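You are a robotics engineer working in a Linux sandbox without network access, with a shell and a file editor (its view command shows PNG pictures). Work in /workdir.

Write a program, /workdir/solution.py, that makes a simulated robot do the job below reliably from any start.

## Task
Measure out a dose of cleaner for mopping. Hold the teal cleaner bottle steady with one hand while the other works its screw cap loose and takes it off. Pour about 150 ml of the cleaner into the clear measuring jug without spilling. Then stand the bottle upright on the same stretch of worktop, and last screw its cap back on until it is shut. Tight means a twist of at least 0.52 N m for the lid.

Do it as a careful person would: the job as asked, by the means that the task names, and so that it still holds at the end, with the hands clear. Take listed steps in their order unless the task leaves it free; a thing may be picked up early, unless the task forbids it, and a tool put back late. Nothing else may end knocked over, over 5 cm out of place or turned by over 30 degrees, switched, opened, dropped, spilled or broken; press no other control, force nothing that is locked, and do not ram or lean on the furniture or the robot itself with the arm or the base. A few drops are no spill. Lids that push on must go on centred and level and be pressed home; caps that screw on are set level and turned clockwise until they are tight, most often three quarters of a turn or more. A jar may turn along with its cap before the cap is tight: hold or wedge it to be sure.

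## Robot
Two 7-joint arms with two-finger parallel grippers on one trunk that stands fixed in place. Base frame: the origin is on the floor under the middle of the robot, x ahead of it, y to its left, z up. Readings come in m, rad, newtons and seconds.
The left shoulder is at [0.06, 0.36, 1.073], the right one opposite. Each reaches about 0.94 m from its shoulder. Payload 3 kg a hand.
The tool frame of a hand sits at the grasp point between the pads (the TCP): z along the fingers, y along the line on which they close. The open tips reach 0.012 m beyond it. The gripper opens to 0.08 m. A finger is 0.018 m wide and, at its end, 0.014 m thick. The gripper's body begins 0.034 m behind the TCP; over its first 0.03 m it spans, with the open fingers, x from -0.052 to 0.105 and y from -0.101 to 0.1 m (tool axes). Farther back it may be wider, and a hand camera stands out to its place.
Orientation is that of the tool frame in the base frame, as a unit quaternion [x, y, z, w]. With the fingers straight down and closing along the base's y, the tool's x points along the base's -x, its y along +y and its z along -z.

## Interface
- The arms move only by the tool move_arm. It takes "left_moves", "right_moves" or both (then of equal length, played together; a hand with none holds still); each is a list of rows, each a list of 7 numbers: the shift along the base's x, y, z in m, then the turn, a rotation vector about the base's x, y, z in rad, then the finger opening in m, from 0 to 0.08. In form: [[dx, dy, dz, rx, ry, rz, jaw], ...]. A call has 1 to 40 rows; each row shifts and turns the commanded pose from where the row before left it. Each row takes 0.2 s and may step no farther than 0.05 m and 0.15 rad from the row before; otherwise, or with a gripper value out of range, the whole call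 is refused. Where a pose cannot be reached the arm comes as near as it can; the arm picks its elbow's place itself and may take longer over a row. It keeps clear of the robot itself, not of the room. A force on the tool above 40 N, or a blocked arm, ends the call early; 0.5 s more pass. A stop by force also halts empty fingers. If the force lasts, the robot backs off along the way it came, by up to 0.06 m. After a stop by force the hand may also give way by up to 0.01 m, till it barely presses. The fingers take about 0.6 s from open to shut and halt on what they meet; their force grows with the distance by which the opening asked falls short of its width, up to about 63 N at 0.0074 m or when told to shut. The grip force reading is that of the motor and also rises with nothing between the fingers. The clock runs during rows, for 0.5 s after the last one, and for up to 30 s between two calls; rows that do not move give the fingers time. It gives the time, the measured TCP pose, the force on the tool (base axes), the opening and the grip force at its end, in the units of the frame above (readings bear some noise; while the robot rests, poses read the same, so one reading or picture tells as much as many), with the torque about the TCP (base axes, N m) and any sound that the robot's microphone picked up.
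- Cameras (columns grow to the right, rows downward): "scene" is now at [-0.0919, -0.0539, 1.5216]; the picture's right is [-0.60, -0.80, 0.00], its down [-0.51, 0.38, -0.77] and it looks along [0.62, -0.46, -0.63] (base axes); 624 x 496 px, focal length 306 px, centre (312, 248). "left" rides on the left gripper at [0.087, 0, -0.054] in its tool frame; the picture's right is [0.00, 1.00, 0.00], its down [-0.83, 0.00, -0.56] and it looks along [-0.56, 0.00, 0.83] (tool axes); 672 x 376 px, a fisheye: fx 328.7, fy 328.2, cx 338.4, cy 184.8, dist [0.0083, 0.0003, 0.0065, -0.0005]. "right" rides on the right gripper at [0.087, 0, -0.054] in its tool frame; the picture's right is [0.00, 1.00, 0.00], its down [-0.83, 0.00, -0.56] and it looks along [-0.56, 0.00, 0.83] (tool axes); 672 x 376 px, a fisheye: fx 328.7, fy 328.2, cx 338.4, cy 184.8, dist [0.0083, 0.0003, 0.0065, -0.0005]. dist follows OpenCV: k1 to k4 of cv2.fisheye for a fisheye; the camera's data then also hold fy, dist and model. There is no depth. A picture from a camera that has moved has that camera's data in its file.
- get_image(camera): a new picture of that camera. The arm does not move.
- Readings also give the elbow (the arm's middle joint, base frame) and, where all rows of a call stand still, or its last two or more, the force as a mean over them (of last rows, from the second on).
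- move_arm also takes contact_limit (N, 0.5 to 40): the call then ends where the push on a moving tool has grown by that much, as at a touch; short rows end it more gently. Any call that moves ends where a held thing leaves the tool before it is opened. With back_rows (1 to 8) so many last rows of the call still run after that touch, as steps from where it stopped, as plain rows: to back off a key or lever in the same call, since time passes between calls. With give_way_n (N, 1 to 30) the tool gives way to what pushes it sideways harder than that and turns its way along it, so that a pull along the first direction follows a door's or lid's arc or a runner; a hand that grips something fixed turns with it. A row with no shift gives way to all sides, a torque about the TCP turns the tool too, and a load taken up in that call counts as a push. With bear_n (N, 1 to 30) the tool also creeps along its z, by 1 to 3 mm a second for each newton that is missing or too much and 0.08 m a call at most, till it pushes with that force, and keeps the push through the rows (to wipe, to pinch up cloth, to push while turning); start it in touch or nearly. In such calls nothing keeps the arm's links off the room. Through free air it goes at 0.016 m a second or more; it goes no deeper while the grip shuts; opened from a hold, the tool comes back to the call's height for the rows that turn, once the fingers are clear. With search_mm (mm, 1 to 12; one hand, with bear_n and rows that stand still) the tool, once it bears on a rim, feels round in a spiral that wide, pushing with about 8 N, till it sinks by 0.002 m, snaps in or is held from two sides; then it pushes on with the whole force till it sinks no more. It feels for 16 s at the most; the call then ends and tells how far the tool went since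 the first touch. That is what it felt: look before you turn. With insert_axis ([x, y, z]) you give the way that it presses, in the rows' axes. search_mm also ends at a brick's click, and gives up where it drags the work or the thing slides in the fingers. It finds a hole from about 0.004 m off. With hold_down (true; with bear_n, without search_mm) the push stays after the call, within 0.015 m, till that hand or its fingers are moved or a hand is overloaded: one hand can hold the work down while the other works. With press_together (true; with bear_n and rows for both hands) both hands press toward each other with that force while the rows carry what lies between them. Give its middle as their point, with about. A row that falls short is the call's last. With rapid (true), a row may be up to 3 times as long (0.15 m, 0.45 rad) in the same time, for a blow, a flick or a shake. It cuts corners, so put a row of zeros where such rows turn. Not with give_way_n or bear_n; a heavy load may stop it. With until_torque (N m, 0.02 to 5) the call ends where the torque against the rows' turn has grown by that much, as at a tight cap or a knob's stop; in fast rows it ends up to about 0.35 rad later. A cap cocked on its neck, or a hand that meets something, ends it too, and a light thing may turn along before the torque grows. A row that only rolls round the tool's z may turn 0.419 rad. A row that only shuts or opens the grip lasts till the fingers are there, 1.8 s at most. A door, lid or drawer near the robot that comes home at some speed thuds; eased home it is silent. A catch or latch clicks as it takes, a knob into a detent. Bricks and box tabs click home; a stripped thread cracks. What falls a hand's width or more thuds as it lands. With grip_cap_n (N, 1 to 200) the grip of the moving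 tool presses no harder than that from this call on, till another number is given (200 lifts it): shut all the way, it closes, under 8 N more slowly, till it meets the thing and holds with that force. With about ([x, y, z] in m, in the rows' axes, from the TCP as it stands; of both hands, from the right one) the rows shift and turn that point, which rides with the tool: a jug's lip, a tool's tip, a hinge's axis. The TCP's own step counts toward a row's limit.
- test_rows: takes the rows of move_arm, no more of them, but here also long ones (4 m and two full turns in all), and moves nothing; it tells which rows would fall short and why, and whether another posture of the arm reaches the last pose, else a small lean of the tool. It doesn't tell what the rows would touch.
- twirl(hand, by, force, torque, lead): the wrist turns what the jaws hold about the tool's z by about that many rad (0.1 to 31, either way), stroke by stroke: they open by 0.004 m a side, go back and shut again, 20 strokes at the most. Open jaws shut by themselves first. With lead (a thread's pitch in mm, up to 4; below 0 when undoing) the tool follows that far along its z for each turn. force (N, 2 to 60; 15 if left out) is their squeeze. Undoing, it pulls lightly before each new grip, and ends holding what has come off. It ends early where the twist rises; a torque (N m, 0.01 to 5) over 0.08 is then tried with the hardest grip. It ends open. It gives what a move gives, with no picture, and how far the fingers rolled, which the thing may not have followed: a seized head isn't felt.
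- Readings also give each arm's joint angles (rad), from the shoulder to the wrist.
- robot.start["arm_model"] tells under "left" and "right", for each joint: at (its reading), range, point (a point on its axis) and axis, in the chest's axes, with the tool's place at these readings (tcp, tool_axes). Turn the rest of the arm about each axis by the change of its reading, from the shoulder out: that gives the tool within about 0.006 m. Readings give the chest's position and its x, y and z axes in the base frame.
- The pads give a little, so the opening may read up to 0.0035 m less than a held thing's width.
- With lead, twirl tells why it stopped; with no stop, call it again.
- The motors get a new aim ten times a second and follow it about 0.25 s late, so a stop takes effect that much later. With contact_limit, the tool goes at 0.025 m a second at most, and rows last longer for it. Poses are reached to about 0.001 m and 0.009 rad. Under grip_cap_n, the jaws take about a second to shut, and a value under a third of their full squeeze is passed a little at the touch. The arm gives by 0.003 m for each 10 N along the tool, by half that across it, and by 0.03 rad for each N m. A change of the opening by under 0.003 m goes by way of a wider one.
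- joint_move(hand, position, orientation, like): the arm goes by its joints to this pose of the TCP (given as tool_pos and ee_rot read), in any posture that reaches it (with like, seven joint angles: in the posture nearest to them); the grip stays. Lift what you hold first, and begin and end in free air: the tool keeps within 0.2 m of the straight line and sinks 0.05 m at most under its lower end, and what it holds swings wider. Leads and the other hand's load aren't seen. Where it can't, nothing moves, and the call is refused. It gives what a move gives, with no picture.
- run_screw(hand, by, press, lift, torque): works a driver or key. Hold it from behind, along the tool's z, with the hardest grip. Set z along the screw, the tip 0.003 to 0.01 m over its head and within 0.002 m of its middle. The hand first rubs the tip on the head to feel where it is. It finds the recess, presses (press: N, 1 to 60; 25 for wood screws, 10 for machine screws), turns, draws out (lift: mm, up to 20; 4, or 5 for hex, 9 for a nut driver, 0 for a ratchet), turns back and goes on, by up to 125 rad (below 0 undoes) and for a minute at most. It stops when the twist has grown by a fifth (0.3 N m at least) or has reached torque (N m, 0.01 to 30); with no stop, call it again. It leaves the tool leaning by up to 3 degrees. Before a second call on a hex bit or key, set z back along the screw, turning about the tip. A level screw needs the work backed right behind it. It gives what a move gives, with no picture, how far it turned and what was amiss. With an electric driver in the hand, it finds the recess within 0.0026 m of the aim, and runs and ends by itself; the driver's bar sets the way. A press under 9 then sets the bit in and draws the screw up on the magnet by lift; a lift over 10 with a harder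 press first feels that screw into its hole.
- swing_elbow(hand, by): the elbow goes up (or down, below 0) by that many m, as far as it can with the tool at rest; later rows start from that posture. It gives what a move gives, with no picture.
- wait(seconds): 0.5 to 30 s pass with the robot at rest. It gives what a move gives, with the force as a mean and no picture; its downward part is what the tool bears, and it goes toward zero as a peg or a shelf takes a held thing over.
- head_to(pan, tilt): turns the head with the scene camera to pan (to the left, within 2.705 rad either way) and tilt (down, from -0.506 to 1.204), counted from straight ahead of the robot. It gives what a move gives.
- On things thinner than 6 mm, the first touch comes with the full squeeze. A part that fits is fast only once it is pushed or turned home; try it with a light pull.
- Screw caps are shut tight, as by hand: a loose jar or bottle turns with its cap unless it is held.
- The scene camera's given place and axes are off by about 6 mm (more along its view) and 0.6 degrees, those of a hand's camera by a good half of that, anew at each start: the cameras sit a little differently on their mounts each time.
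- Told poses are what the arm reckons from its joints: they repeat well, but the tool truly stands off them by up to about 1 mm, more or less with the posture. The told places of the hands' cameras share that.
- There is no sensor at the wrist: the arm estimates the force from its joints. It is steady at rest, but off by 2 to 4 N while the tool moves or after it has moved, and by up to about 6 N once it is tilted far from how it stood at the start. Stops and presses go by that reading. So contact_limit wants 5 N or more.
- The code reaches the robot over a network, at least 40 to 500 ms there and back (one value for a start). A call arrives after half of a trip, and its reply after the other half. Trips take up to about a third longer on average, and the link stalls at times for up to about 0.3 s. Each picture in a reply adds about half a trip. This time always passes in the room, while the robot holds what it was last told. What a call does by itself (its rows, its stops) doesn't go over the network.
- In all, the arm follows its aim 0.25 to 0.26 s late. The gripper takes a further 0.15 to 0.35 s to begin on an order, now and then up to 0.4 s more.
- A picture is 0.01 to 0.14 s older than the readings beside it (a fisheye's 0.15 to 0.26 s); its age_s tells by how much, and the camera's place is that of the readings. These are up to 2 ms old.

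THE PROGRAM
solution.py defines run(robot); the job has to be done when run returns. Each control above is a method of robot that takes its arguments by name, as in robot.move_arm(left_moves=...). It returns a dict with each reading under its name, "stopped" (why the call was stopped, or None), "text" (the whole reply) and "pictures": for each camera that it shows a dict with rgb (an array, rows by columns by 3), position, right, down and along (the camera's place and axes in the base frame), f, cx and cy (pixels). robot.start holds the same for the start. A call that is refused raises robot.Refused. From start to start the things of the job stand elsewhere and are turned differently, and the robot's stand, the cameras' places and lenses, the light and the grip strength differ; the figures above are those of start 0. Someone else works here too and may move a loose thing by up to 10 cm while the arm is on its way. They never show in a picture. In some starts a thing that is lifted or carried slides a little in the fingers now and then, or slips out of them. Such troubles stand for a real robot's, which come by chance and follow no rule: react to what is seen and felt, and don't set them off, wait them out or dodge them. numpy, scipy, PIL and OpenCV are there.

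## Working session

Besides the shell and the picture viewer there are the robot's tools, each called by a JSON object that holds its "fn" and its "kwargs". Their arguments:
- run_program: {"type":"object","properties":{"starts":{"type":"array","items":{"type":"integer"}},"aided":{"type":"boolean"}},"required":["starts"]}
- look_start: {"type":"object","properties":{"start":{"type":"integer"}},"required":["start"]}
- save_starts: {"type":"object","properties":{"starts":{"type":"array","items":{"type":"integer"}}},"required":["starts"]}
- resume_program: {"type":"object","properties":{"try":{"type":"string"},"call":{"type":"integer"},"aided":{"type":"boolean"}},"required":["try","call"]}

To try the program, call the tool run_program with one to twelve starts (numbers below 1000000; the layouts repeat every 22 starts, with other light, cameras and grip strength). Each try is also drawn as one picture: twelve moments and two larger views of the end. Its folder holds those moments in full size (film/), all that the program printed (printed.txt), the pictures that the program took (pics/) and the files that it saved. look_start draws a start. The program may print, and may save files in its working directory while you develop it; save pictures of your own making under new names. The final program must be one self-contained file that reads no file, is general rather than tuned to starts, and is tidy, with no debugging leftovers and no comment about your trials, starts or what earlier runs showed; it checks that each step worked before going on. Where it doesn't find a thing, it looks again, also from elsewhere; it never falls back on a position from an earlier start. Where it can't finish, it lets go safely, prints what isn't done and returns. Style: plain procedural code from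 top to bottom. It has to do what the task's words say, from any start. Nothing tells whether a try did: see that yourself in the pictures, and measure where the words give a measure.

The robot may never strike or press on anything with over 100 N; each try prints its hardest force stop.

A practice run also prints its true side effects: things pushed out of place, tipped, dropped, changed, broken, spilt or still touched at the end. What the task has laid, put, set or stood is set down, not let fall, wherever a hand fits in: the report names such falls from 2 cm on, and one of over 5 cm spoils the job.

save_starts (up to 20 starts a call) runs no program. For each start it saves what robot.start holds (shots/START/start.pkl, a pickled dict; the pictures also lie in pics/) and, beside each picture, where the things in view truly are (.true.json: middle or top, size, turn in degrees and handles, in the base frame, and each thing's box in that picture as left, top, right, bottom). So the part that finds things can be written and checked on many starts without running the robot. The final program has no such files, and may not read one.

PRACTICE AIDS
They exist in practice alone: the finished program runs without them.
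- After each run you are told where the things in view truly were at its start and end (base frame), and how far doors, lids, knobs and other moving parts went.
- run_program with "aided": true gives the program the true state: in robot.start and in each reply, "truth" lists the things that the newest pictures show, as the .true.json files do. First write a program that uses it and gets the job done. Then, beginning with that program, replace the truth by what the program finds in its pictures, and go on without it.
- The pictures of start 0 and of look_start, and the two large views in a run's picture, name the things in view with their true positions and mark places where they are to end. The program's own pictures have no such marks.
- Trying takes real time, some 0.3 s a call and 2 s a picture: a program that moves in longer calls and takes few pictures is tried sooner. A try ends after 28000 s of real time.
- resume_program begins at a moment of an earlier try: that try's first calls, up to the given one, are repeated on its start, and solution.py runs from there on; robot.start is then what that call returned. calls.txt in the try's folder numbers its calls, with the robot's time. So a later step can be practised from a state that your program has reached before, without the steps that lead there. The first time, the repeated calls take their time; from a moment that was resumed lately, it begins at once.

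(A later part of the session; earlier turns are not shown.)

```bash
cd /workdir && cat dev/p_plan.py
```

```text
# ---------------------------------------------------------------- arms and the room

CAMERA = np.array([0.087, 0.0, -0.054])
CAMERA_DIP = 0.597
# Balls that cover a hand: x, y, z in tool axes, and radius.
HAND_BALLS = np.array([(0, 0.045, -0.008, 0.02), (0, -0.045, -0.008, 0.02), (0, 0, -0.004, 0.022),
                       (0, 0.068, -0.068, 0.039), (0, -0.068, -0.068, 0.039), (0, 0, -0.075, 0.042),
                       (0.087, 0, -0.054, 0.022), (0, 0, -0.13, 0.055), (0, 0, -0.2, 0.062)])
RADII = np.r_[HAND_BALLS[:, 3], 0.075, 0.085, 0.08, 0.08, 0.08, 0.08]
JUG_REACH = 0.108       # from the jug's axis to the end of its handle
FREE_DEPTH = 0.275      # behind this, the worktop is taken to be full of other things
CAP_GRIP = 0.243        # height of the TCP on the cap, over the bottle's foot
BODY_GRIP = 0.1         # height of the TCP on the body
BODY_BACK = 0.023       # the short fingers hold the bottle this far from its axis
STAND_OFF = 0.07        # the holding hand comes in from this far
HOVER = 0.045           # the hand for the cap comes down from this far
NECK = 0.016
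MOUTH = 0.248
# The lip's way into the pour: tilt in degrees, distance short of the jug's axis, height over the worktop.
LIP_WAY = np.array([(0, 0.18, 0.268), (15, 0.15, 0.28), (30, 0.105, 0.282), (45, 0.06, 0.275),
                    (55, 0.03, 0.262), (65, 0.016, 0.24), (75, 0.014, 0.21), (82, 0.016, 0.194),
                    (92, 0.018, 0.186)])


def other(hand):
    return HANDS[hand == "left"]


def wrap(angle, period=2 * np.pi):
    return (angle + period / 2) % period - period / 2


def carried(axes, vector):
    return (axes @ np.asarray(vector)[..., None])[..., 0]


def hand_axes(azimuth, pitch, side):
    """Tool axes for fingers that point along azimuth and pitch; side 1 has the camera above, -1 below."""
    azimuth, pitch, side = (v[..., None] for v in np.broadcast_arrays(azimuth, pitch, side))
    z = level(azimuth[..., 0]) * np.cos(pitch) - UP * np.sin(pitch)
    y = level(azimuth[..., 0] - np.pi / 2) * side
    return np.stack([np.cross(y, z), y, z], -1)


def chain(arm, q):
    """TCP, tool axes, and a point and the axis of each joint, for rows of joint angles."""
    axes, shift = np.tile(np.eye(3), (len(q), 1, 1)), np.tile(arm["chest"], (len(q), 1))
    points, spins = [], []
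    for i, (point, axis) in enumerate(zip(arm["point"], arm["axis"])):
        points.append(axes @ point + shift)
        spins.append(axes @ axis)
        cross = np.cross(np.eye(3), axis / np.linalg.norm(axis))
        angle = (q[:, i] - arm["at"][i])[:, None, None]
        axes = axes @ (np.eye(3) + np.sin(angle) * cross + (1 - np.cos(angle)) * (cross @ cross))
        shift = points[-1] - axes @ point
    return axes @ arm["tcp"] + shift, axes @ arm["tool_axes"].T, np.stack(points, 1), np.stack(spins, 1)


def solve(arm, q, tcp, axes, rounds):
    """Joint angles near q for these poses, eased away from their limits, and the error that is left."""
    low, high = arm["range"].T
    for k in range(rounds + 1):
        at, now, points, spins = chain(arm, q)
        error = np.c_[tcp - at, 0.3 * Rotation.from_matrix(axes @ now.swapaxes(1, 2)).as_rotvec()]
        if k == rounds:
            return q, np.linalg.norm(error, axis=1)
        columns = np.concatenate([np.cross(spins, at[:, None] - points), 0.3 * spins], 2)
        jacobian = columns.swapaxes(1, 2)
        ease = -0.15 * ((2 * q - low - high) / (high - low)) ** 5 * (k < rounds - 2)
        wanted = (error - carried(jacobian, ease))[..., None]
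        step = ease + (columns @ np.linalg.solve(jacobian @ columns + 2e-4 * np.eye(6), wanted))[..., 0]
        q = np.clip(q + step * np.minimum(1, 0.5 / (np.abs(step).max(1, keepdims=True) + 1e-9)), low, high)


def hand_balls(tcp, axes):
    return tcp[..., None, :] + HAND_BALLS[:, :3] @ axes.swapaxes(-1, -2)


def arm_balls(arm, q):
    """Centres of balls that cover the arm, in the order of RADII."""
    tcp, axes, points, _ = chain(arm, q.reshape(-1, 7))
    shoulder, elbow, wrist = points[:, 1], points[:, 3], points[:, 5]
    links = [wrist, (2 * wrist + elbow) / 3, (wrist + 2 * elbow) / 3, elbow, (elbow + shoulder) / 2, shoulder]
    return np.concatenate([hand_balls(tcp, axes), np.stack(links, 1)], 1).reshape(q.shape[:-1] + (-1, 3))


def on_worktop(room, points):
    """Distance from the worktop's left end, depth behind its front edge and height over it."""
    d = points - room["corner"]
    return d @ level(room["inward"] - np.pi / 2), d @ level(room["inward"]), d[..., 2]


def clearance(room, balls, bottle=None, other_arm=None):
    """The least room that an arm's balls have from the furniture, the jug, the bottle and the other arm."""
    def beyond(a, b):
        return np.hypot(np.maximum(a, 0), np.maximum(b, 0)) + np.minimum(np.maximum(a, b), 0)

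    radii = RADII[:balls.shape[-2]]
    along, depth, height = on_worktop(room, balls)
    free = FREE_DEPTH
    for thing, more in ((room["jug"], 0.0), (room["bottle"], 0.08)):
        its_along, its_depth, _ = on_worktop(room, thing)
        free = np.maximum(free, its_depth + more - 0.7 * np.maximum(np.abs(along - its_along) - 0.1, 0))
    gaps = [along + 0.22, 0.58 - depth, beyond(-depth, height), beyond(free - depth, height - 0.245)]
    stands = [(room["jug"], JUG_REACH, JUG_HEIGHT)]
    if bottle is not None:
        stands += [(foot, *size) for foot in np.atleast_2d(bottle) for size in ((0.05, 0.17), (0.022, 0.251))]
    for foot, radius, top in stands:
        gaps.append(beyond(np.linalg.norm((balls - foot)[..., :2], axis=-1) - radius, balls[..., 2] - foot[2] - top))
    if other_arm is not None:
        for centres in other_arm.reshape(-1, len(RADII), 3):
            gaps.append((np.linalg.norm(balls[..., None, :] - centres, axis=-1) - RADII).min(-1) - 0.015)
    return (np.min(gaps, 0) - radii).min(-1)


def cramped(gap):
    """A cost that rises as room runs out; what would touch is ruled out."""
    return np.clip(1 - gap / 0.05, 0, None) ** 2 + 100.0 * (gap < 0)


def strain(arm, q):
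    """A cost for joints near their limits, a stretched elbow and a straight wrist."""
    low, high = arm["range"].T
    near = np.c_[np.minimum(q - low, high - q) / 0.6, (q[:, 3] - 0.45) / 0.7, np.abs(q[:, 5]) / 0.6]
    return 2 * (np.clip(1 - near, 0, None) ** 2).sum(1)


def best_ways(arm, room, tcps, axes, costs, bottle=None, other_arm=None, start=None):
    """Ranks ways (rows of poses) by how well the arm follows them: a list of (cost, index, joint angles).

    Without start, each way is tried from several postures.
    """
    shoulder = arm["chest"] + arm["point"][1]
    wrists = tcps - 0.207 * axes[..., 2]
    rough = costs + cramped(clearance(room, hand_balls(tcps, axes), bottle, other_arm).min(1))
    rough += 100.0 * (np.linalg.norm(wrists - shoulder, axis=-1).max(1) > 0.805)
    index = np.argsort(rough)[:min(400, np.sum(rough < 100))]
    if not len(index):
        return []
    if start is None:
        seeds = np.array([(0, 0.3, 0, 1.7, j5, 1.2, j7) for j5 in (-1.5, 1.5) for j7 in (-2.3, 0.7)])
        index, q = np.repeat(index, len(seeds)), np.tile(seeds, (len(index), 1))
        aim = wrists[index, 0] - shoulder
        q[:, 0] = np.arctan2(aim[:, 1], aim[:, 0]) * arm["axis"][0, 2]
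    else:
        q = np.tile(start, (len(index), 1))
    joints, worst = np.zeros((len(q), 0, 7)), np.zeros(len(q))
    for k in range(tcps.shape[1]):
        last = q
        q, error = solve(arm, q, tcps[index, k], axes[index, k], 7 if k else 30)
        cost = strain(arm, q) + cramped(clearance(room, arm_balls(arm, q), bottle, other_arm))
        keep = (error < 0.003) & (cost < 100) & ((np.abs(q - last).max(1) < 1.2) | (k == 0))
        joints = np.concatenate([joints, q[:, None]], 1)[keep]
        index, q, worst = index[keep], q[keep], np.maximum(worst, cost)[keep]
        if not len(index):
            return []
    total = worst + costs[index]
    return [(total[i], index[i], joints[i]) for i in np.argsort(total)]


# ---------------------------------------------------------------- planning the job

def hold_pose(foot, azimuth):
    """TCP and tool axes that hold the upright bottle from its narrow side."""
    axes = hand_axes(azimuth, 0.0, 1)
    return foot + BODY_GRIP * UP - BODY_BACK * axes[..., 2], axes


def pour_pose(jug, heading, tilt):
    """The bottle's foot, and its turn from upright, when tilted (degrees) along heading over the jug."""
    short, height = (np.interp(tilt, LIP_WAY[:, 0], LIP_WAY[:, k]) for k in (1, 2))
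    tip = turn(np.radians(tilt) * level(heading + np.pi / 2))
    lip = jug - short * level(heading) + height * UP
    return lip - carried(tip, MOUTH * UP + NECK * level(heading)), tip


def carry_way(room, spot, azimuth, heading, roll):
    """Feet and azimuths of the upright bottle from its spot, round the front of the jug, to the pour."""
    jug, front = room["jug"], room["inward"] + np.pi
    away = spot - jug
    begin, end = wrap(np.arctan2(away[..., 1], away[..., 0]) - front), wrap(heading + np.pi - front)
    far, near = np.linalg.norm(away[..., :2], axis=-1), LIP_WAY[0, 1] + NECK
    swing = wrap(heading + roll * np.pi / 2 - azimuth)
    lift = (LIP_WAY[0, 2] - MOUTH) * UP
    return [(jug + lift + np.asarray(far + s * (near - far))[..., None] * level(front + begin + s * (end - begin)),
             azimuth + s * swing) for s in np.linspace(0, 1, 6)]


def pour_way(room, spot, azimuth, heading, roll):
    """Poses of the holding hand from the bottle's spot into the pour."""
    poses = [hold_pose(*stand) for stand in carry_way(room, spot, azimuth, heading, roll)]
    grip, upright = hold_pose(np.zeros(3), heading + roll * np.pi / 2)
    for tilt in (25, 50, 70, 90):
        foot, tip = pour_pose(room["jug"], heading, tilt)
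        poses.append((foot + carried(tip, grip), tip @ upright))
    return poses


def stacked(poses):
    return np.stack([p[0] for p in poses], -2), np.stack([p[1] for p in poses], -3)


def from_shoulder(arm, points):
    """Azimuth of these points as seen from the arm's shoulder."""
    aim = points - arm["chest"] - arm["point"][1]
    return np.arctan2(aim[..., 1], aim[..., 0])


def cap_ways(arm, room, spots, other_arm=None):
    """Ways down onto the cap of a bottle at these spots, with the wrist in the middle of its range."""
    axes = hand_axes(from_shoulder(arm, spots) + np.pi / 4 * arm["axis"][0, 2], np.pi / 2, -1)
    poses = [(spots + (CAP_GRIP + over) * UP, axes) for over in (HOVER, 0.0)]
    return best_ways(arm, room, *stacked(poses), np.zeros(len(spots)), other_arm=other_arm)


def passing(a, b, point):
    """How near the lines from a to b come to a point."""
    way, to = b - a, point - a
    share = np.clip(np.sum(way * to, -1) / (np.sum(way * way, -1) + 1e-9), 0, 1)
    return np.linalg.norm(to - share[..., None] * way, axis=-1)


def watch_ways(arm, room, plan, pouring):
    """Poses from which this hand's camera sees jug and lip past the pouring arm, whose balls are given."""
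    heading = plan["heading"]
    feet = np.array([foot for foot, _ in carry_way(room, plan["spot"], plan["azimuth"], heading, plan["roll"])])
    around, dip, aside, far = grid(np.radians(np.arange(0, 360, 12)), [0.35, 0.5, 0.65], [-0.55, 0.55], [0.29, 0.33]).T
    eye = room["jug"] + 0.09 * UP + far[:, None] * (np.sin(dip)[:, None] * UP - np.cos(dip)[:, None] * level(around))
    axes = hand_axes(around, dip + CAMERA_DIP, -1)
    axes = turn(aside[:, None] * carried(axes, (-np.cos(CAMERA_DIP), 0, -np.sin(CAMERA_DIP)))) @ axes
    tcp = eye - carried(axes, CAMERA)
    foot, tip = pour_pose(room["jug"], heading, 75)
    body = foot + np.linspace(0.02, 0.16, 5)[:, None] * tip[:, 2]
    blockers, sizes = np.vstack([pouring[-2], pouring[-1], body]), np.r_[RADII, RADII, [0.045] * 5]
    sight = (passing(eye[:, None], room["jug"] + 0.02 * UP, blockers) - sizes).min(1)
    apart = np.linalg.norm(hand_balls(tcp, axes)[:, :, None] - body, axis=-1).min((1, 2)) - 0.11
    along, depth, _ = on_worktop(room, tcp)
    costs = (cramped(sight - 0.04) + cramped(apart) + 0.5 * np.abs(np.cos(around - heading)) + np.abs(dip - 0.5)
             + 2 * (far - 0.3) + 0.3 * ((along > 0.72) | (depth < 0.04)))
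    return best_ways(arm, room, tcp[:, None], axes[:, None], costs, feet, pouring)


def plan_job(arms, room, bottle, holders=HANDS, held=None):
    """Chooses the hand that holds, the spot where the bottle is opened and shut, and the way to pour.

    With held (joint angles and azimuth) the bottle is in the hand already and keeps its spot.
    """
    places = grid(np.arange(0.09, 0.69, 0.03), [0.08, 0.13])
    spots = room["corner"] + places[:, :1] * level(room["inward"] - np.pi / 2) + places[:, 1:] * level(room["inward"])
    near = np.linalg.norm(bottle - room["jug"])
    spots = spots[(passing(bottle, spots, room["jug"]) > min(0.165, near - 0.003))
                  & (np.linalg.norm(spots - room["jug"], axis=1) > 0.17)]
    if held:
        spots = bottle[None]
    plans = []
    for holder in holders:
        capping = {i: cost for cost, i, _ in cap_ways(arms[other(holder)], room, spots)[::-1]}
        if not capping:
            continue
        headings = room["inward"] + np.radians(np.arange(-90, 91, 15))
        choices = grid(sorted(capping), headings, [-1, 1], [0] if held else [-0.8, -0.4, 0, 0.4, 0.8])
        spot, (heading, roll, swing) = spots[choices[:, 0].astype(int)], choices[:, 1:].T
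        azimuth = held[1] + 0 * swing if held else heading + roll * np.pi / 2 - swing
        costs = (np.array([capping[i] for i in choices[:, 0]]) + 0.1 * np.abs(wrap(heading + roll * np.pi / 2 - azimuth))
                 + 0.3 * np.linalg.norm(spot - bottle, axis=1) + 0.1 * np.abs(heading - room["inward"]))
        tcp, axes = hold_pose(spot, azimuth)
        poses = [(tcp - STAND_OFF * axes[..., 2], axes), (tcp, axes)] + pour_way(room, spot, azimuth, heading, roll)
        ways = best_ways(arms[holder], room, *stacked(poses[2:] if held else poses), costs, start=held and held[0])
        for cost, i, joints in {way[1]: way for way in ways[::-1]}.values():
            plans.append(dict(cost=cost, holder=holder, capper=other(holder), spot=spot[i], azimuth=azimuth[i],
                              heading=heading[i], roll=roll[i], joints=joints))
    whole = []
    for plan in sorted(plans, key=lambda plan: plan["cost"])[:40]:
        if len(whole) >= 4 and plan["cost"] > min(p["cost"] for p in whole) - 0.3:
            break
        arm, balls = arms[plan["capper"]], arm_balls(arms[plan["holder"]], plan["joints"])
        capping = cap_ways(arm, room, plan["spot"][None], balls[:2])
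        watching = capping and watch_ways(arm, room, plan, balls)
        if watching:
            cost = plan["cost"] + 0.5 * capping[0][0] + 0.5 * watching[0][0]
            whole.append(dict(plan, cost=cost, over_cap=capping[0][2][0], watch=watching[0][2][0]))
    return sorted(whole, key=lambda plan: plan["cost"])


def plan_fetch(arms, room, foot, yaw, plan):
    """The hand and the way that take the bottle by its cap to the planned spot and, if they can, turn it."""
    needed = wrap(plan["azimuth"] - yaw, np.pi)
    options = []
    for hand, arm in arms.items():
        aside, pitch, by = grid(np.radians(np.arange(-180, 180, 20)), np.radians([90, 70, 50, 30]),
                                [needed, needed - np.copysign(np.pi, needed), 0.0]).T
        azimuth = from_shoulder(arm, foot) + aside
        poses = [(foot + share * (plan["spot"] - foot) + CAP_GRIP * UP + 0 * by[:, None],
                  hand_axes(azimuth + max(0, 1.25 * share - 0.25) * by, pitch, -1)) for share in np.linspace(0, 1, 6)]
        ends = [(tcp - HOVER * axes[..., 2], axes) for tcp, axes in (poses[0], poses[-1])]
        tcps, axes = stacked(ends[:1] + poses + ends[1:])
        unturned = np.abs(wrap(by - needed, np.pi)) > 0.1
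        costs = 0.1 * np.abs(by) + 0.6 * (np.pi / 2 - pitch) + 2.0 * unturned + 0.05 * np.abs(aside)
        costs += 100.0 * (unturned & (np.linalg.norm(plan["spot"] - foot) < 0.03))
        for cost, i, joints in best_ways(arm, room, tcps, axes, costs)[:1]:
            options.append(dict(cost=cost, hand=hand, joints=joints, tcps=tcps[i], axes=axes[i]))
    return min(options, key=lambda option: option["cost"], default=None)


def parking(arm, room, q, bottle, other_arm):
    """Joint angles, near q, with the hand high up and out of the way of the other arm's balls."""
    azimuth, far, high = grid(np.radians(np.arange(-90, 91, 15)), [0.3, 0.38, 0.46], [0.27, 0.36]).T
    tcp = arm["chest"] + arm["point"][1] + far[:, None] * level(azimuth) + high[:, None] * UP
    costs = np.linalg.norm(tcp - chain(arm, q[None])[0], axis=1)
    ways = best_ways(arm, room, tcp[:, None], hand_axes(azimuth, np.pi / 2, -1)[:, None], costs, bottle, other_arm)
    return ways[0][2][0] if ways else None


def route(arm, room, start, goal, bottle, other_arm, seed=0):
    """Corners of a free way through joint space from start to goal, or None."""
    def gaps(q):
        balls = arm_balls(arm, q)
        hand = balls[..., :len(HAND_BALLS), :]
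        own = np.minimum(np.linalg.norm((hand - balls[..., -1:, :])[..., :2], axis=-1) - 0.17, hand[..., 0] - 0.1)
        return np.minimum(clearance(room, balls, bottle, other_arm), np.minimum(own, hand[..., 2] - room["corner"][2]).min(-1))

    random = np.random.default_rng(seed)
    share = np.linspace(0, 1, 9)[1:, None]
    ends = gaps(np.array([start, goal]))
    ramp = np.minimum(np.minimum(ends[0] + np.linspace(0, 0.2, 24), ends[1] + np.linspace(0.2, 0, 24)), 0.025)
    best = start + np.array([[1 / 3], [2 / 3]]) * (goal - start)
    if not seed and (gaps(np.linspace(start, goal, 25)[1:]) > ramp - 0.003).all():
        return [start, goal]
    for count, spread in [(700, 0.6)] + [(150, spread) for spread in (0.4, 0.3, 0.25, 0.2, 0.15, 0.15, 0.1, 0.1)]:
        noise = 0.7 * random.normal(size=(count, 1, 7)) + 0.7 * random.normal(size=(count, 2, 7))
        vias = np.clip(best + noise * np.linspace(0, spread, count)[:, None, None], *(arm["range"] + [0.1, -0.1]).T)
        corners = np.concatenate([np.tile(start, (count, 1, 1)), vias, np.tile(goal, (count, 1, 1))], 1)
        legs = np.diff(corners, axis=1)
        gap = gaps((corners[:, :-1, None] + share * legs[:, :, None]).reshape(count, 24, 7))
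        lack = np.maximum(ramp - gap, 0).max(1)
        costs = np.linalg.norm(legs, axis=-1).sum(1) + 4 * (np.clip(1 - gap / 0.06, 0, None) ** 2).mean(1)
        costs += lack * 15 / spread
        best, short = vias[costs.argmin()], lack[costs.argmin()]
    return [start, *best, goal] if short < 0.012 else None
```

```bash
cd /workdir && cat dev/p_job.py; cat dev/harness.py dev/build.py dev/x1.py dev/x2.py dev/lib.py
```

```text
# ---------------------------------------------------------------- moving and looking

DOSE = 150.0
FLOW = 0.14             # ml in one splash, for the cube of the degrees past the start of the flow
ML_PER_DEGREE = 33.0    # what has to be poured for the flow to start a degree later
OPEN = 0.08
CAP_WIDTH, BODY_WIDTH = 0.0386, 0.0586      # finger gaps of a firm grip


class Trouble(Exception):
    """A step could not be done."""


def send(job, control, **arguments):
    """Calls the robot, keeps its readings and tells why it stopped, if it did."""
    job.now = getattr(job.robot, control)(**arguments)
    return job.now["stopped"]


def pose(job, hand):
    return np.array(job.now[hand + "_tool_pos"]), Rotation.from_quat(job.now[hand + "_ee_rot"]).as_matrix()


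def joints(job, hand):
    return np.array(job.now[hand + "_joint angles"])


def balls_now(job, hand):
    return arm_balls(job.arms[hand], joints(job, hand))


def holds(job, hand, width):
    return abs(job.now[hand + "_finger_gap"] - width) < 0.004


def rows_through(start, poses, jaw, step, spin):
    rows = []
    for tcp, axes in poses:
        shift, by = tcp - start[0], Rotation.from_matrix(axes @ start[1].T).as_rotvec()
        count = int(np.ceil(max(np.linalg.norm(shift) / step, np.linalg.norm(by) / spin, 0.001)))
        rows += [[*(shift / count).tolist(), *(by / count).tolist(), jaw]] * count
        start = tcp, axes
    return rows


def move(job, hand, poses, step=0.02, spin=0.1, **options):
    """Takes the hand through these poses; False if something stopped it."""
    rows = rows_through(pose(job, hand), poses, job.jaws[hand], step, spin) + [[0.0] * 6 + [job.jaws[hand]]]
    for first in range(0, len(rows), 40):
        if send(job, "move_arm", **{hand + "_moves": rows[first:first + 40]}, **options):
            return False
    return True


def shift(job, hand, by, **options):
    tcp, axes = pose(job, hand)
    return move(job, hand, [(tcp + by, axes)], **options)


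def set_jaw(job, hand, opening):
    job.jaws[hand] = opening
    send(job, "move_arm", **{hand + "_moves": [[0.0] * 6 + [opening]]})


def travel(job, hand, goal):
    """Takes an arm by its joints to these angles, round the other arm and the things on the worktop."""
    arm = job.arms[hand]
    for seed in range(6):
        corners = route(arm, job.room, joints(job, hand), goal, job.room["bottle"], balls_now(job, other(hand)), seed)
        if corners is None:
            continue
        stops = np.vstack([np.linspace(a, b, 2 + int(np.abs(b - a).max() * (1.25 + seed)))[1:]
                           for a, b in zip(corners, corners[1:])])
        try:
            for q, tcp, axes in zip(stops, *chain(arm, stops)[:2]):
                if send(job, "joint_move", hand=hand, position=tcp.tolist(), like=q.tolist(),
                        orientation=Rotation.from_matrix(axes).as_quat().tolist()):
                    raise Trouble(f"the {hand} arm was stopped on its way")
            return
        except job.robot.Refused:
            continue
    raise Trouble(f"there is no free way for the {hand} arm")


def make_room(job, hand, balls):
    """Parks this arm if it is in the way of the other one's balls."""
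    if clearance(job.room, balls_now(job, hand), None, balls) < 0.04:
        goal = parking(job.arms[hand], job.room, joints(job, hand), job.room["bottle"], balls)
        if goal is None:
            raise Trouble(f"no place to park the {hand} arm")
        travel(job, hand, goal)


def prepare(job, camera, pic):
    pic = develop(pic)
    if camera in HANDS:
        tcp, axes = pose(job, camera)
        pic["position"] = pic["position"] + axes @ job.mounts[camera]
        if job.cap_in == camera:
            pic["cap"] = tcp, axes
    return pic


def look(job, *cameras):
    return [prepare(job, camera, job.robot.get_image(camera=camera)["pictures"][camera]) for camera in cameras]


def check_bottle(job, *cameras):
    """Finds the standing bottle anew and tells how far it is from where it was."""
    shape = UNCAPPED if job.cap_in else CAPPED
    found = find_bottle(look(job, *cameras), shape, (job.room["bottle"], job.yaw))
    if not found:
        raise Trouble("the bottle is not to be seen")
    moved = np.linalg.norm(found[0] - job.room["bottle"])
    job.room["bottle"], job.yaw = np.r_[found[0][:2], job.room["corner"][2]], found[1]
    print("bottle", np.round(found[0], 4), round(np.degrees(found[1]) % 180, 1), round(moved, 4))
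    return moved


def check_jug(job, pics):
    """Finds the jug anew and tells how far it is from where it was."""
    places = job.room["jug"] + grid(*[np.arange(-0.12, 0.1201, 0.005)] * 2, [0])
    jug, score, rival = find_jug(pics, places)
    moved = np.linalg.norm(jug - job.room["jug"])
    print("jug", np.round(jug, 4), round(score, 2), round(rival, 2), round(moved, 4))
    if score < 0.35:
        raise Trouble("the jug is not to be seen")
    job.room["jug"] = jug
    return moved


# ---------------------------------------------------------------- the job

def begin(robot):
    start = robot.start
    arms = {hand: dict({key: np.array(value, float) for key, value in start["arm_model"][hand].items()},
                       chest=np.array(start["chest position"])) for hand in HANDS}
    job = SimpleNamespace(robot=robot, now=start, arms=arms, jaws={hand: OPEN for hand in HANDS}, mounts={},
                          cap_in=None, plan=None)
    for hand in HANDS:
        offset, score = mount_error(develop(start["pictures"][hand]), *pose(job, hand))
        job.mounts[hand] = offset * (score > 0.5)
    return job


def survey(job):
    """Finds the bottle, the worktop and the jug."""
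    pics = [prepare(job, camera, pic) for camera, pic in job.robot.start["pictures"].items()]
    found = find_bottle(pics, CAPPED)
    foot, job.yaw = found
    corner, inward, _, _ = find_worktop(pics, foot)
    places = grid(np.arange(0.05, 0.75, 0.005), np.arange(0.05, 0.5, 0.005))
    places = corner + places[:, :1] * level(inward - np.pi / 2) + places[:, 1:] * level(inward)
    jug, score, rival = find_jug(pics, places[np.linalg.norm(places - foot, axis=1) > 0.08])
    job.room = dict(corner=corner, inward=inward, jug=jug, bottle=foot)
    print(job.room, job.yaw, score, rival)


def replan(job):
    plans = plan_job(job.arms, job.room, job.room["bottle"])
    if not plans:
        raise Trouble("found no way to pour into the jug")
    job.plan = plans[0]
    print({k: np.round(v, 2) if not isinstance(v, str) else v for k, v in job.plan.items() if k != "joints"})


def in_place(job):
    return (np.linalg.norm(job.room["bottle"] - job.plan["spot"]) < 0.02
            and abs(wrap(job.plan["azimuth"] - job.yaw, np.pi)) < 0.15)


def set_down(job, hand, height):
    """Lowers what the hand holds till the worktop takes it, by this height at most."""
    shift(job, hand, -height * UP, step=0.0012, contact_limit=11)


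def fetch(job):
    """Takes the shut bottle by its cap to its spot, close over the worktop."""
    foot = job.room["bottle"]
    way = plan_fetch(job.arms, job.room, foot, job.yaw, job.plan)
    if way is None:
        raise Trouble("the bottle is out of reach")
    hand, tcps, axes = way["hand"], way["tcps"], way["axes"]
    make_room(job, other(hand), arm_balls(job.arms[hand], way["joints"]))
    travel(job, hand, way["joints"][0])
    if check_bottle(job, hand, "scene") > 0.015:
        return
    grip = tcps[1] + job.room["bottle"] - foot
    if move(job, hand, [(grip - HOVER * axes[1, :, 2], axes[1])]) and move(job, hand, [(grip, axes[1])], contact_limit=8):
        set_jaw(job, hand, 0.0)
        if holds(job, hand, CAP_WIDTH):
            shift(job, hand, 0.008 * UP, step=0.004)
            move(job, hand, [(tcp + 0.008 * UP, a) for tcp, a in zip(tcps[2:-1], axes[2:-1])], step=0.012, spin=0.1)
            if holds(job, hand, CAP_WIDTH):
                set_down(job, hand, 0.012)
            tcp, now = pose(job, hand)
            job.room["bottle"] = np.r_[tcp[:2], foot[2]]
            job.yaw += Rotation.from_matrix(now @ axes[1].T).as_rotvec()[2]
        set_jaw(job, hand, OPEN)
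    shift(job, hand, -HOVER * pose(job, hand)[1][:, 2])
    check_bottle(job, hand, "scene")


def side_pose(job):
    """The pose that holds the bottle as it stands now, from the planned side."""
    azimuth = job.plan["azimuth"]
    return hold_pose(job.room["bottle"], azimuth + wrap(job.yaw - azimuth, np.pi))


def take_hold(job):
    """Brings the bottle to where both hands can work on it, and grips its body."""
    replan(job)
    for _ in range(8):
        if not in_place(job):
            fetch(job)
            continue
        holder, capper = job.plan["holder"], job.plan["capper"]
        make_room(job, holder, arm_balls(job.arms[capper], job.plan["over_cap"]))
        travel(job, capper, job.plan["over_cap"])
        travel(job, holder, job.plan["joints"][0])
        check_bottle(job, capper, holder)
        if not in_place(job):
            continue
        tcp, axes = side_pose(job)
        if move(job, holder, [(tcp - STAND_OFF * axes[:, 2], axes)]) and move(job, holder, [(tcp, axes)], contact_limit=7):
            set_jaw(job, holder, 0.0)
            if holds(job, holder, BODY_WIDTH):
                return
            set_jaw(job, holder, OPEN)
        move(job, holder, [(tcp - STAND_OFF * axes[:, 2], axes)])
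    raise Trouble("could not take hold of the bottle")


def take_cap_off(job):
    hand = job.plan["capper"]
    axes = hand_axes(np.arctan2(*pose(job, hand)[1][1::-1, 0]) + np.pi, np.pi / 2, -1)
    pics = []
    for roll in (np.pi / 2, -np.pi / 2):
        steps = [(job.room["bottle"] + (CAP_GRIP + HOVER) * UP, turn(part * roll * UP) @ axes) for part in (0, 1)]
        move(job, hand, steps, spin=0.3)
        pics += look(job, hand)
    for p in pics:
        print("top1", find_top([p], CAPPED, job.room["bottle"], job.yaw))
    foot = find_top(pics, CAPPED, job.room["bottle"], job.yaw)
    print("top", foot)
    if foot is None:
        raise Trouble("the cap is not to be seen")
    job.room["bottle"] = np.r_[foot[:2], job.room["bottle"][2]]
    move(job, hand, [(foot + (CAP_GRIP + HOVER) * UP, axes)], spin=0.3)
    if not move(job, hand, [(foot + CAP_GRIP * UP, axes)], contact_limit=8):
        raise Trouble("the hand met something on its way to the cap")
    for _ in range(3):
        why = send(job, "twirl", hand=hand, by=-16.0, force=20.0, lead=-4.0, torque=2.0)
        if why and "come off" in why:
            break
    else:
        raise Trouble("the cap does not come off")
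    set_jaw(job, hand, 0.0)
    job.cap_in, job.cap_off = hand, pose(job, hand)
    if not shift(job, hand, 0.045 * UP, contact_limit=8) or not holds(job, hand, CAP_WIDTH):
        raise Trouble("the cap does not come off")
    job.cap_over, job.cap_joints = pose(job, hand), joints(job, hand)
    job.neck = find_mouth(look(job, hand)[0], job.room["bottle"])
    print("neck", job.neck)


def tilted(job, tilt):
    """The holding hand's pose for this tilt of the bottle over the jug."""
    grip, upright = hold_pose(np.zeros(3), job.plan["heading"] + job.plan["roll"] * np.pi / 2)
    foot, tip = pour_pose(job.room["jug"], job.plan["heading"], tilt)
    return foot + tip @ grip, tip @ upright


def carry_to_jug(job):
    plan = job.plan
    holder, capper = plan["holder"], plan["capper"]
    travel(job, capper, plan["watch"])
    check_jug(job, look(job, capper))
    job.stand = pose(job, holder)
    azimuth = np.arctan2(job.stand[1][1, 2], job.stand[1][0, 2])
    job.carry = [hold_pose(*stand) for stand in carry_way(job.room, job.room["bottle"], azimuth, plan["heading"], plan["roll"])]
    move(job, holder, job.carry, step=0.015, spin=0.08)
    move(job, holder, [tilted(job, tilt) for tilt in range(5, 56, 5)], step=0.015, spin=0.05)
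    job.tilt = 55


def tip_once(job, peak):
    """Tips the bottle to this angle for a second and back till the flow stops."""
    tilts = [*np.linspace(job.tilt, peak, 2 + int((peak - job.tilt) / 2.6))[1:], *[peak] * 5,
             *np.linspace(peak, peak - 15, 7)[1:], *[peak - 15] * 6]
    rows = rows_through(tilted(job, job.tilt), [tilted(job, tilt) for tilt in tilts], 0.0, 0.05, 0.15)
    job.tilt = peak - 15
    if send(job, "move_arm", **{job.plan["holder"] + "_moves": rows}):
        raise Trouble("the pouring hand was stopped")


def pour(job):
    """Pours in ever smaller splashes and reads the jug's level after each."""
    peak, poured = 68.0, 0.0
    for _ in range(25):
        tip_once(job, peak)
        pic = look(job, job.plan["capper"])[0]
        jug, score, _ = find_jug([pic], job.room["jug"] + grid(*[np.arange(-0.12, 0.1201, 0.005)] * 2, [0]))
        before, poured = poured, find_liquid(pic, jug)
        print("POUR", round(peak, 1), round(poured, 1), jug, round(score, 2))
        if poured > DOSE - 4:
            return
        gain, wanted = max(poured - before, 2.0), min(40, 0.7 * (DOSE - poured) + 2)
        peak += min(np.cbrt(wanted / FLOW) - np.cbrt(gain / FLOW) + gain / ML_PER_DEGREE, 2.5)
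        if peak > 92:
            break
    raise Trouble("the dose was not reached")


def stand_bottle(job):
    holder = job.plan["holder"]
    move(job, holder, [tilted(job, tilt) for tilt in np.linspace(job.tilt, 0, 15)[1:]], step=0.015, spin=0.05)
    tcp, axes = job.stand
    move(job, holder, job.carry[:0:-1] + [(tcp + 0.02 * UP, axes)], step=0.015, spin=0.08)
    set_down(job, holder, pose(job, holder)[0][2] - tcp[2] + 0.002)
    set_jaw(job, holder, OPEN)
    send(job, "wait", seconds=1.0)
    set_jaw(job, holder, 0.0)


def bring_cap(job):
    hand = job.plan["capper"]
    travel(job, hand, job.cap_joints)
    move(job, hand, [job.cap_over])
    neck = find_mouth(look(job, hand)[0], job.neck)
    tcp, axes = job.cap_off
    tcp = tcp + neck - job.neck
    move(job, hand, [(tcp + 0.015 * UP, axes)])
    move(job, hand, [(tcp + 0.003 * UP, axes)], step=0.002, contact_limit=7)
    look(job, hand)


def shut(job):
    hand = job.plan["capper"]
    shift(job, hand, -0.015 * UP, step=0.0007, contact_limit=6)
    look(job, hand)
    for _ in range(2):
        send(job, "twirl", hand=hand, by=16.0, force=20.0, lead=4.0, torque=0.8)
        print(job.now["text"].split("chest")[-1][-400:])
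        look(job, hand)


STEPS = [survey, take_hold, take_cap_off, carry_to_jug, pour, stand_bottle, bring_cap, shut]


# ================= development harness
import pickle, sys, traceback, base64, zlib
np.set_printoptions(precision=4, suppress=True, linewidth=200)
class Proxy:
    def __init__(s, robot):
        s.r = robot; s.start = robot.start; s.Refused = robot.Refused; s.n = 0; s.log = []; s.last = robot.start; s.job = None
    seen = {}
    def news(s, r):
        tr = {t['name']: t for t in r.get('truth') or []}; o = ''
        for n in ('cleaner bottle', 'lid', 'measuring jug'):
            if n in tr:
                c = np.array(tr[n]['centre']) - (0.0183 * level(np.radians(tr[n]['yaw'])) if n[0] == 'm' else 0)
                x = ' |%s %s y%d t%d' % (n[0], np.round(c, 3), tr[n]['yaw'], tr[n]['tilt'])
                if s.seen.get(n) != x: o += x
                s.seen[n] = x
        return o
    def __getattr__(s, name):
        f = getattr(s.r, name)
        def g(**k):
            who = '<'.join(x.name for x in traceback.extract_stack()[-2:-7:-1] if x.name not in ('send', '<listcomp>', 'run', 'g', 'move', 'look', '<module>', '_run_code', '_run_module_code', 'run_path'))
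            s.n += 1
            try: r = f(**k)
            except s.Refused as e:
                print('#%d REFUSED' % s.n, name, who, str(e)[:300]); raise
            if name == 'test_rows': print('#%d test' % s.n, r['text'][:300]); return r
            if name == 'get_image':
                cam = k['camera']; p = r['pictures'][cam]
                tr = {t['name']: t for t in r.get('truth') or []}
                j = s.job
                s.log.append(dict(n=s.n, cam=cam, who=who, pic={a: b for a, b in p.items() if a != 'rgb'}, png=cv2.imencode('.png', p['rgb'])[1], truth=tr,
                                  read={a: b for a, b in s.last.items() if a not in ('pictures', 'arm_model', 'truth')},
                                  mounts=j.mounts, cap_in=j.cap_in, room=dict(getattr(j, 'room', {})), yaw=getattr(j, 'yaw', None)))
                o = s.news(r)
                print('#%d pic' % s.n, cam, who, o)
                return r
            s.last = r
            h = k.get('hand') or ('left' if 'left_moves' in k else 'right' if 'right_moves' in k else None)
            if name == 'joint_move' and not r['stopped']:
                o = s.news(r); d = np.abs(np.array(r[h + '_joint angles']) - k['like']).max()
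                if o or d > 0.15: print('#%d jm' % s.n, h, who, 'posture off %.2f' % d, o)
            else:
                print('#%d' % s.n, name, who, 't%.1f' % r['t'], *([h[0], r[h + '_tool_pos'], 'F', r[h + '_wrist_force'], 'Tz', r[h + '_torque'][2], 'g', r[h + '_finger_gap']] if h else []),
                      *[(x, str(r[x])[:90]) for x in r if not x.startswith(('left', 'right', 'chest', 'head')) and x not in ('text', 't', 'truth', 'pictures') and r[x] is not None], s.news(r))
            return r
        return g
def run(robot):
    p = Proxy(robot)
    try:
        if RESUME:
            job = SimpleNamespace(**pickle.loads(zlib.decompress(base64.b64decode(RESUME)))); job.robot = p; job.now = robot.start; p.n = job.n
            if 't' not in job.now: p.job = job; send(job, 'wait', seconds=0.5)
        else: job = begin(p)
        p.job = job
        for step in DEV_STEPS:
            step(job); job.n = p.n
            print('=== done', step.__name__, 'at call', p.n)
            pickle.dump({k: v for k, v in vars(job).items() if k not in ('robot', 'now')}, open('state_%s.pkl' % step.__name__, 'wb'))
    except Exception:
        print(traceback.format_exc()[-900:])
    pickle.dump(p.log, open('log.pkl', 'wb'))
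"""build.py [steps expr] [state file] [extra file]"""
import sys,pickle,base64,zlib
s=''.join(open('dev/'+f).read() for f in('p_see.py','p_plan.py','p_job.py'))
if len(sys.argv)>1:
    st=''
    if len(sys.argv)>2 and sys.argv[2]!='-':
        d=pickle.load(open(sys.argv[2],'rb')); print('resume at call',d['n'])
        d.pop('empty',None)
        st=base64.b64encode(zlib.compress(pickle.dumps(d))).decode()
    s+=open('dev/harness.py').read()
    if len(sys.argv)>3: s+=open(sys.argv[3]).read()
    s+='\nRESUME=%r\nDEV_STEPS=%s\n'%(st,sys.argv[1])
open('solution.py','w').write(s); compile(s,'s','exec')
def pulse(job, rest, peak, hold, rate=2.5):
    hand = job.plan["holder"]
    n = int(np.ceil((peak - rest) / rate))
    tilts = list(np.linspace(rest, peak, n + 1)[1:]) + [peak] * hold + list(np.linspace(peak, rest, n + 1)[1:])
    rows = rows_through(tilted(job, rest), [tilted(job, t) for t in tilts], 0.0, 0.05, 0.15)
    send(job, "move_arm", **{hand + "_moves": rows + [[0.0] * 7] * 5})
def exp(job):
    cap = job.plan["capper"]
    empty = look(job, cap)[0]
    for peak in range(72, 92, 2):
        pulse(job, 65, peak, 5)
        j, ml = find_liquid(look(job, cap)[0], empty, job.room["jug"])
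        print('PEAK', peak, 'ml', round(ml, 1))
        if ml > 300: break
def exp(job):
    import io, contextlib
    hand='left'; R=pose(job,hand)[1]; out=[]
    def T(n='lid'):
        t=[t for t in job.now['truth'] if t['name']==n][0]; return np.array(t['centre']),t['tilt'],t['yaw']
    for k in range(18):
        cap=[200,35,20][k%3]
        with contextlib.redirect_stdout(io.StringIO()):
            c=T()[0]; g=np.r_[c[:2],1.153]
            move(job,hand,[(g+0.045*UP,R),(g,R)])
            job.jaws[hand]=0.0; send(job,'move_arm',left_moves=[[0.0]*7],grip_cap_n=cap); gap=job.now['left_finger_gap']; gf=job.now['left_gripper_force']
            shift(job,hand,0.008*UP,step=0.004)
            s=(-1)**k
            move(job,hand,[(np.array([0.68,0.15+0.02*s,1.161]),turn(0.8*s*UP)@R)],step=0.012)
            set_down(job,hand,0.012); a=T(); f=job.now['left_wrist_force'][2]
            set_jaw(job,hand,OPEN); b=T()
            shift(job,hand,0.045*UP); d=T()
        print(cap,'gap',gap,gf,'F',f,'tilt',a[1],b[1],d[1],'moved',np.round(1000*np.linalg.norm(b[0]-a[0])),np.round(1000*np.linalg.norm(d[0]-a[0])),'lid-bottle yaw',(T()[2]-T('cleaner bottle')[2])%360)
import sys,time,pickle,glob; sys.path.insert(0,'.')
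exec(''.join(open('/workdir/dev/'+f).read() for f in('p_see.py','p_plan.py','p_job.py')))
from PIL import Image
np.set_printoptions(precision=4,suppress=True,linewidth=200)
def logs(run):
    L=pickle.load(open(glob.glob(f'/workdir/runs/{run}*/log.pkl')[0],'rb')); out={}
    for e in L:
        p=develop(dict(e['pic'],rgb=cv2.imdecode(e['png'],1))); c=e['cam']
        if c in HANDS:
            tcp=np.array(e['read'][c+'_tool_pos']); R=Rotation.from_quat(e['read'][c+'_ee_rot']).as_matrix()
            p['position']=p['position']+R@e['mounts'][c]; p['tool']=tcp,R
            if e['cap_in']==c: p['cap']=tcp,R
        p['e']=e; out[e['n']]=p
    return out
def tr(p,name):
    t=p['e']['truth'][name]; c=np.array([*t['centre'][:2],0.91])
    return (c-0.0183*level(np.radians(t['yaw'])) if name[0]=='m' else c),np.radians(t['yaw'])
def show(p,pts=(),box=None,sc=3,mask=None):
    im=p['rgb'].copy()
    if mask is not None: im[mask>0]=im[mask>0]*0.5+np.array([120,0,0])
    x0,y0,x1,y1=box or (0,0,im.shape[1],im.shape[0])
    im=cv2.resize(im[y0:y1,x0:x1],None,fx=sc,fy=sc,interpolation=cv2.INTER_CUBIC)
    for P,col in zip(pts,[(255,0,0),(0,200,0),(255,255,0),(255,0,255),(0,255,255)]*9):
        for u in (project(p,P) if P.shape[-1]==3 else P).reshape(-1,2):
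            cv2.circle(im,(int(((u[0]-x0+.5)*sc-.5)*16),int(((u[1]-y0+.5)*sc-.5)*16)),16,col,-1,cv2.LINE_AA,4)
    return im
def save(ims,cols=9):
    h=max(i.shape[0] for i in ims); w=max(i.shape[1] for i in ims)
    ims=[np.pad(i,((0,h-i.shape[0]),(0,w-i.shape[1]),(0,0))) for i in ims]; cols=min(cols,len(ims))
    ims+= [0*ims[0]]*(-len(ims)%cols)
    Image.fromarray(np.vstack([np.hstack(ims[k:k+cols]) for k in range(0,len(ims),cols)])).save('/workdir/m0.png')
def near_edge(p):
    """independent depth: bright line / step at the near edge of the surface, over the front edge of the floor"""
    f,d=p['dbg']; e=p['position']-f; ring=level(np.arctan2(e[1],e[0])+np.linspace(-0.7,0.7,60))
    hs=np.arange(-0.004,d+0.006,0.0001)
    pts=f+(LIQUID_RADIUS+FLARE*hs[:,None,None])*ring+hs[:,None,None]*UP
    prof=np.nanmean(sample(p,p['colour'].mean(-1),pts),1); g=np.gradient(prof)
    h0=hs[np.argmin(np.where(hs<0.004,g,9))]; w=(np.abs(hs-d)<0.005)&(hs>0.004)
    if not w.any(): return 0,0
    h1=hs[np.argmax(np.where(w,g,-9))]; h2=hs[np.argmax(np.where(w&(hs<h1+0.002),prof,-9))]
    V=lambda h:round(1e6*np.pi*h*(LIQUID_RADIUS+FLARE*h/2)**2)
    return V(h1-h0),V(h2-h0)
```

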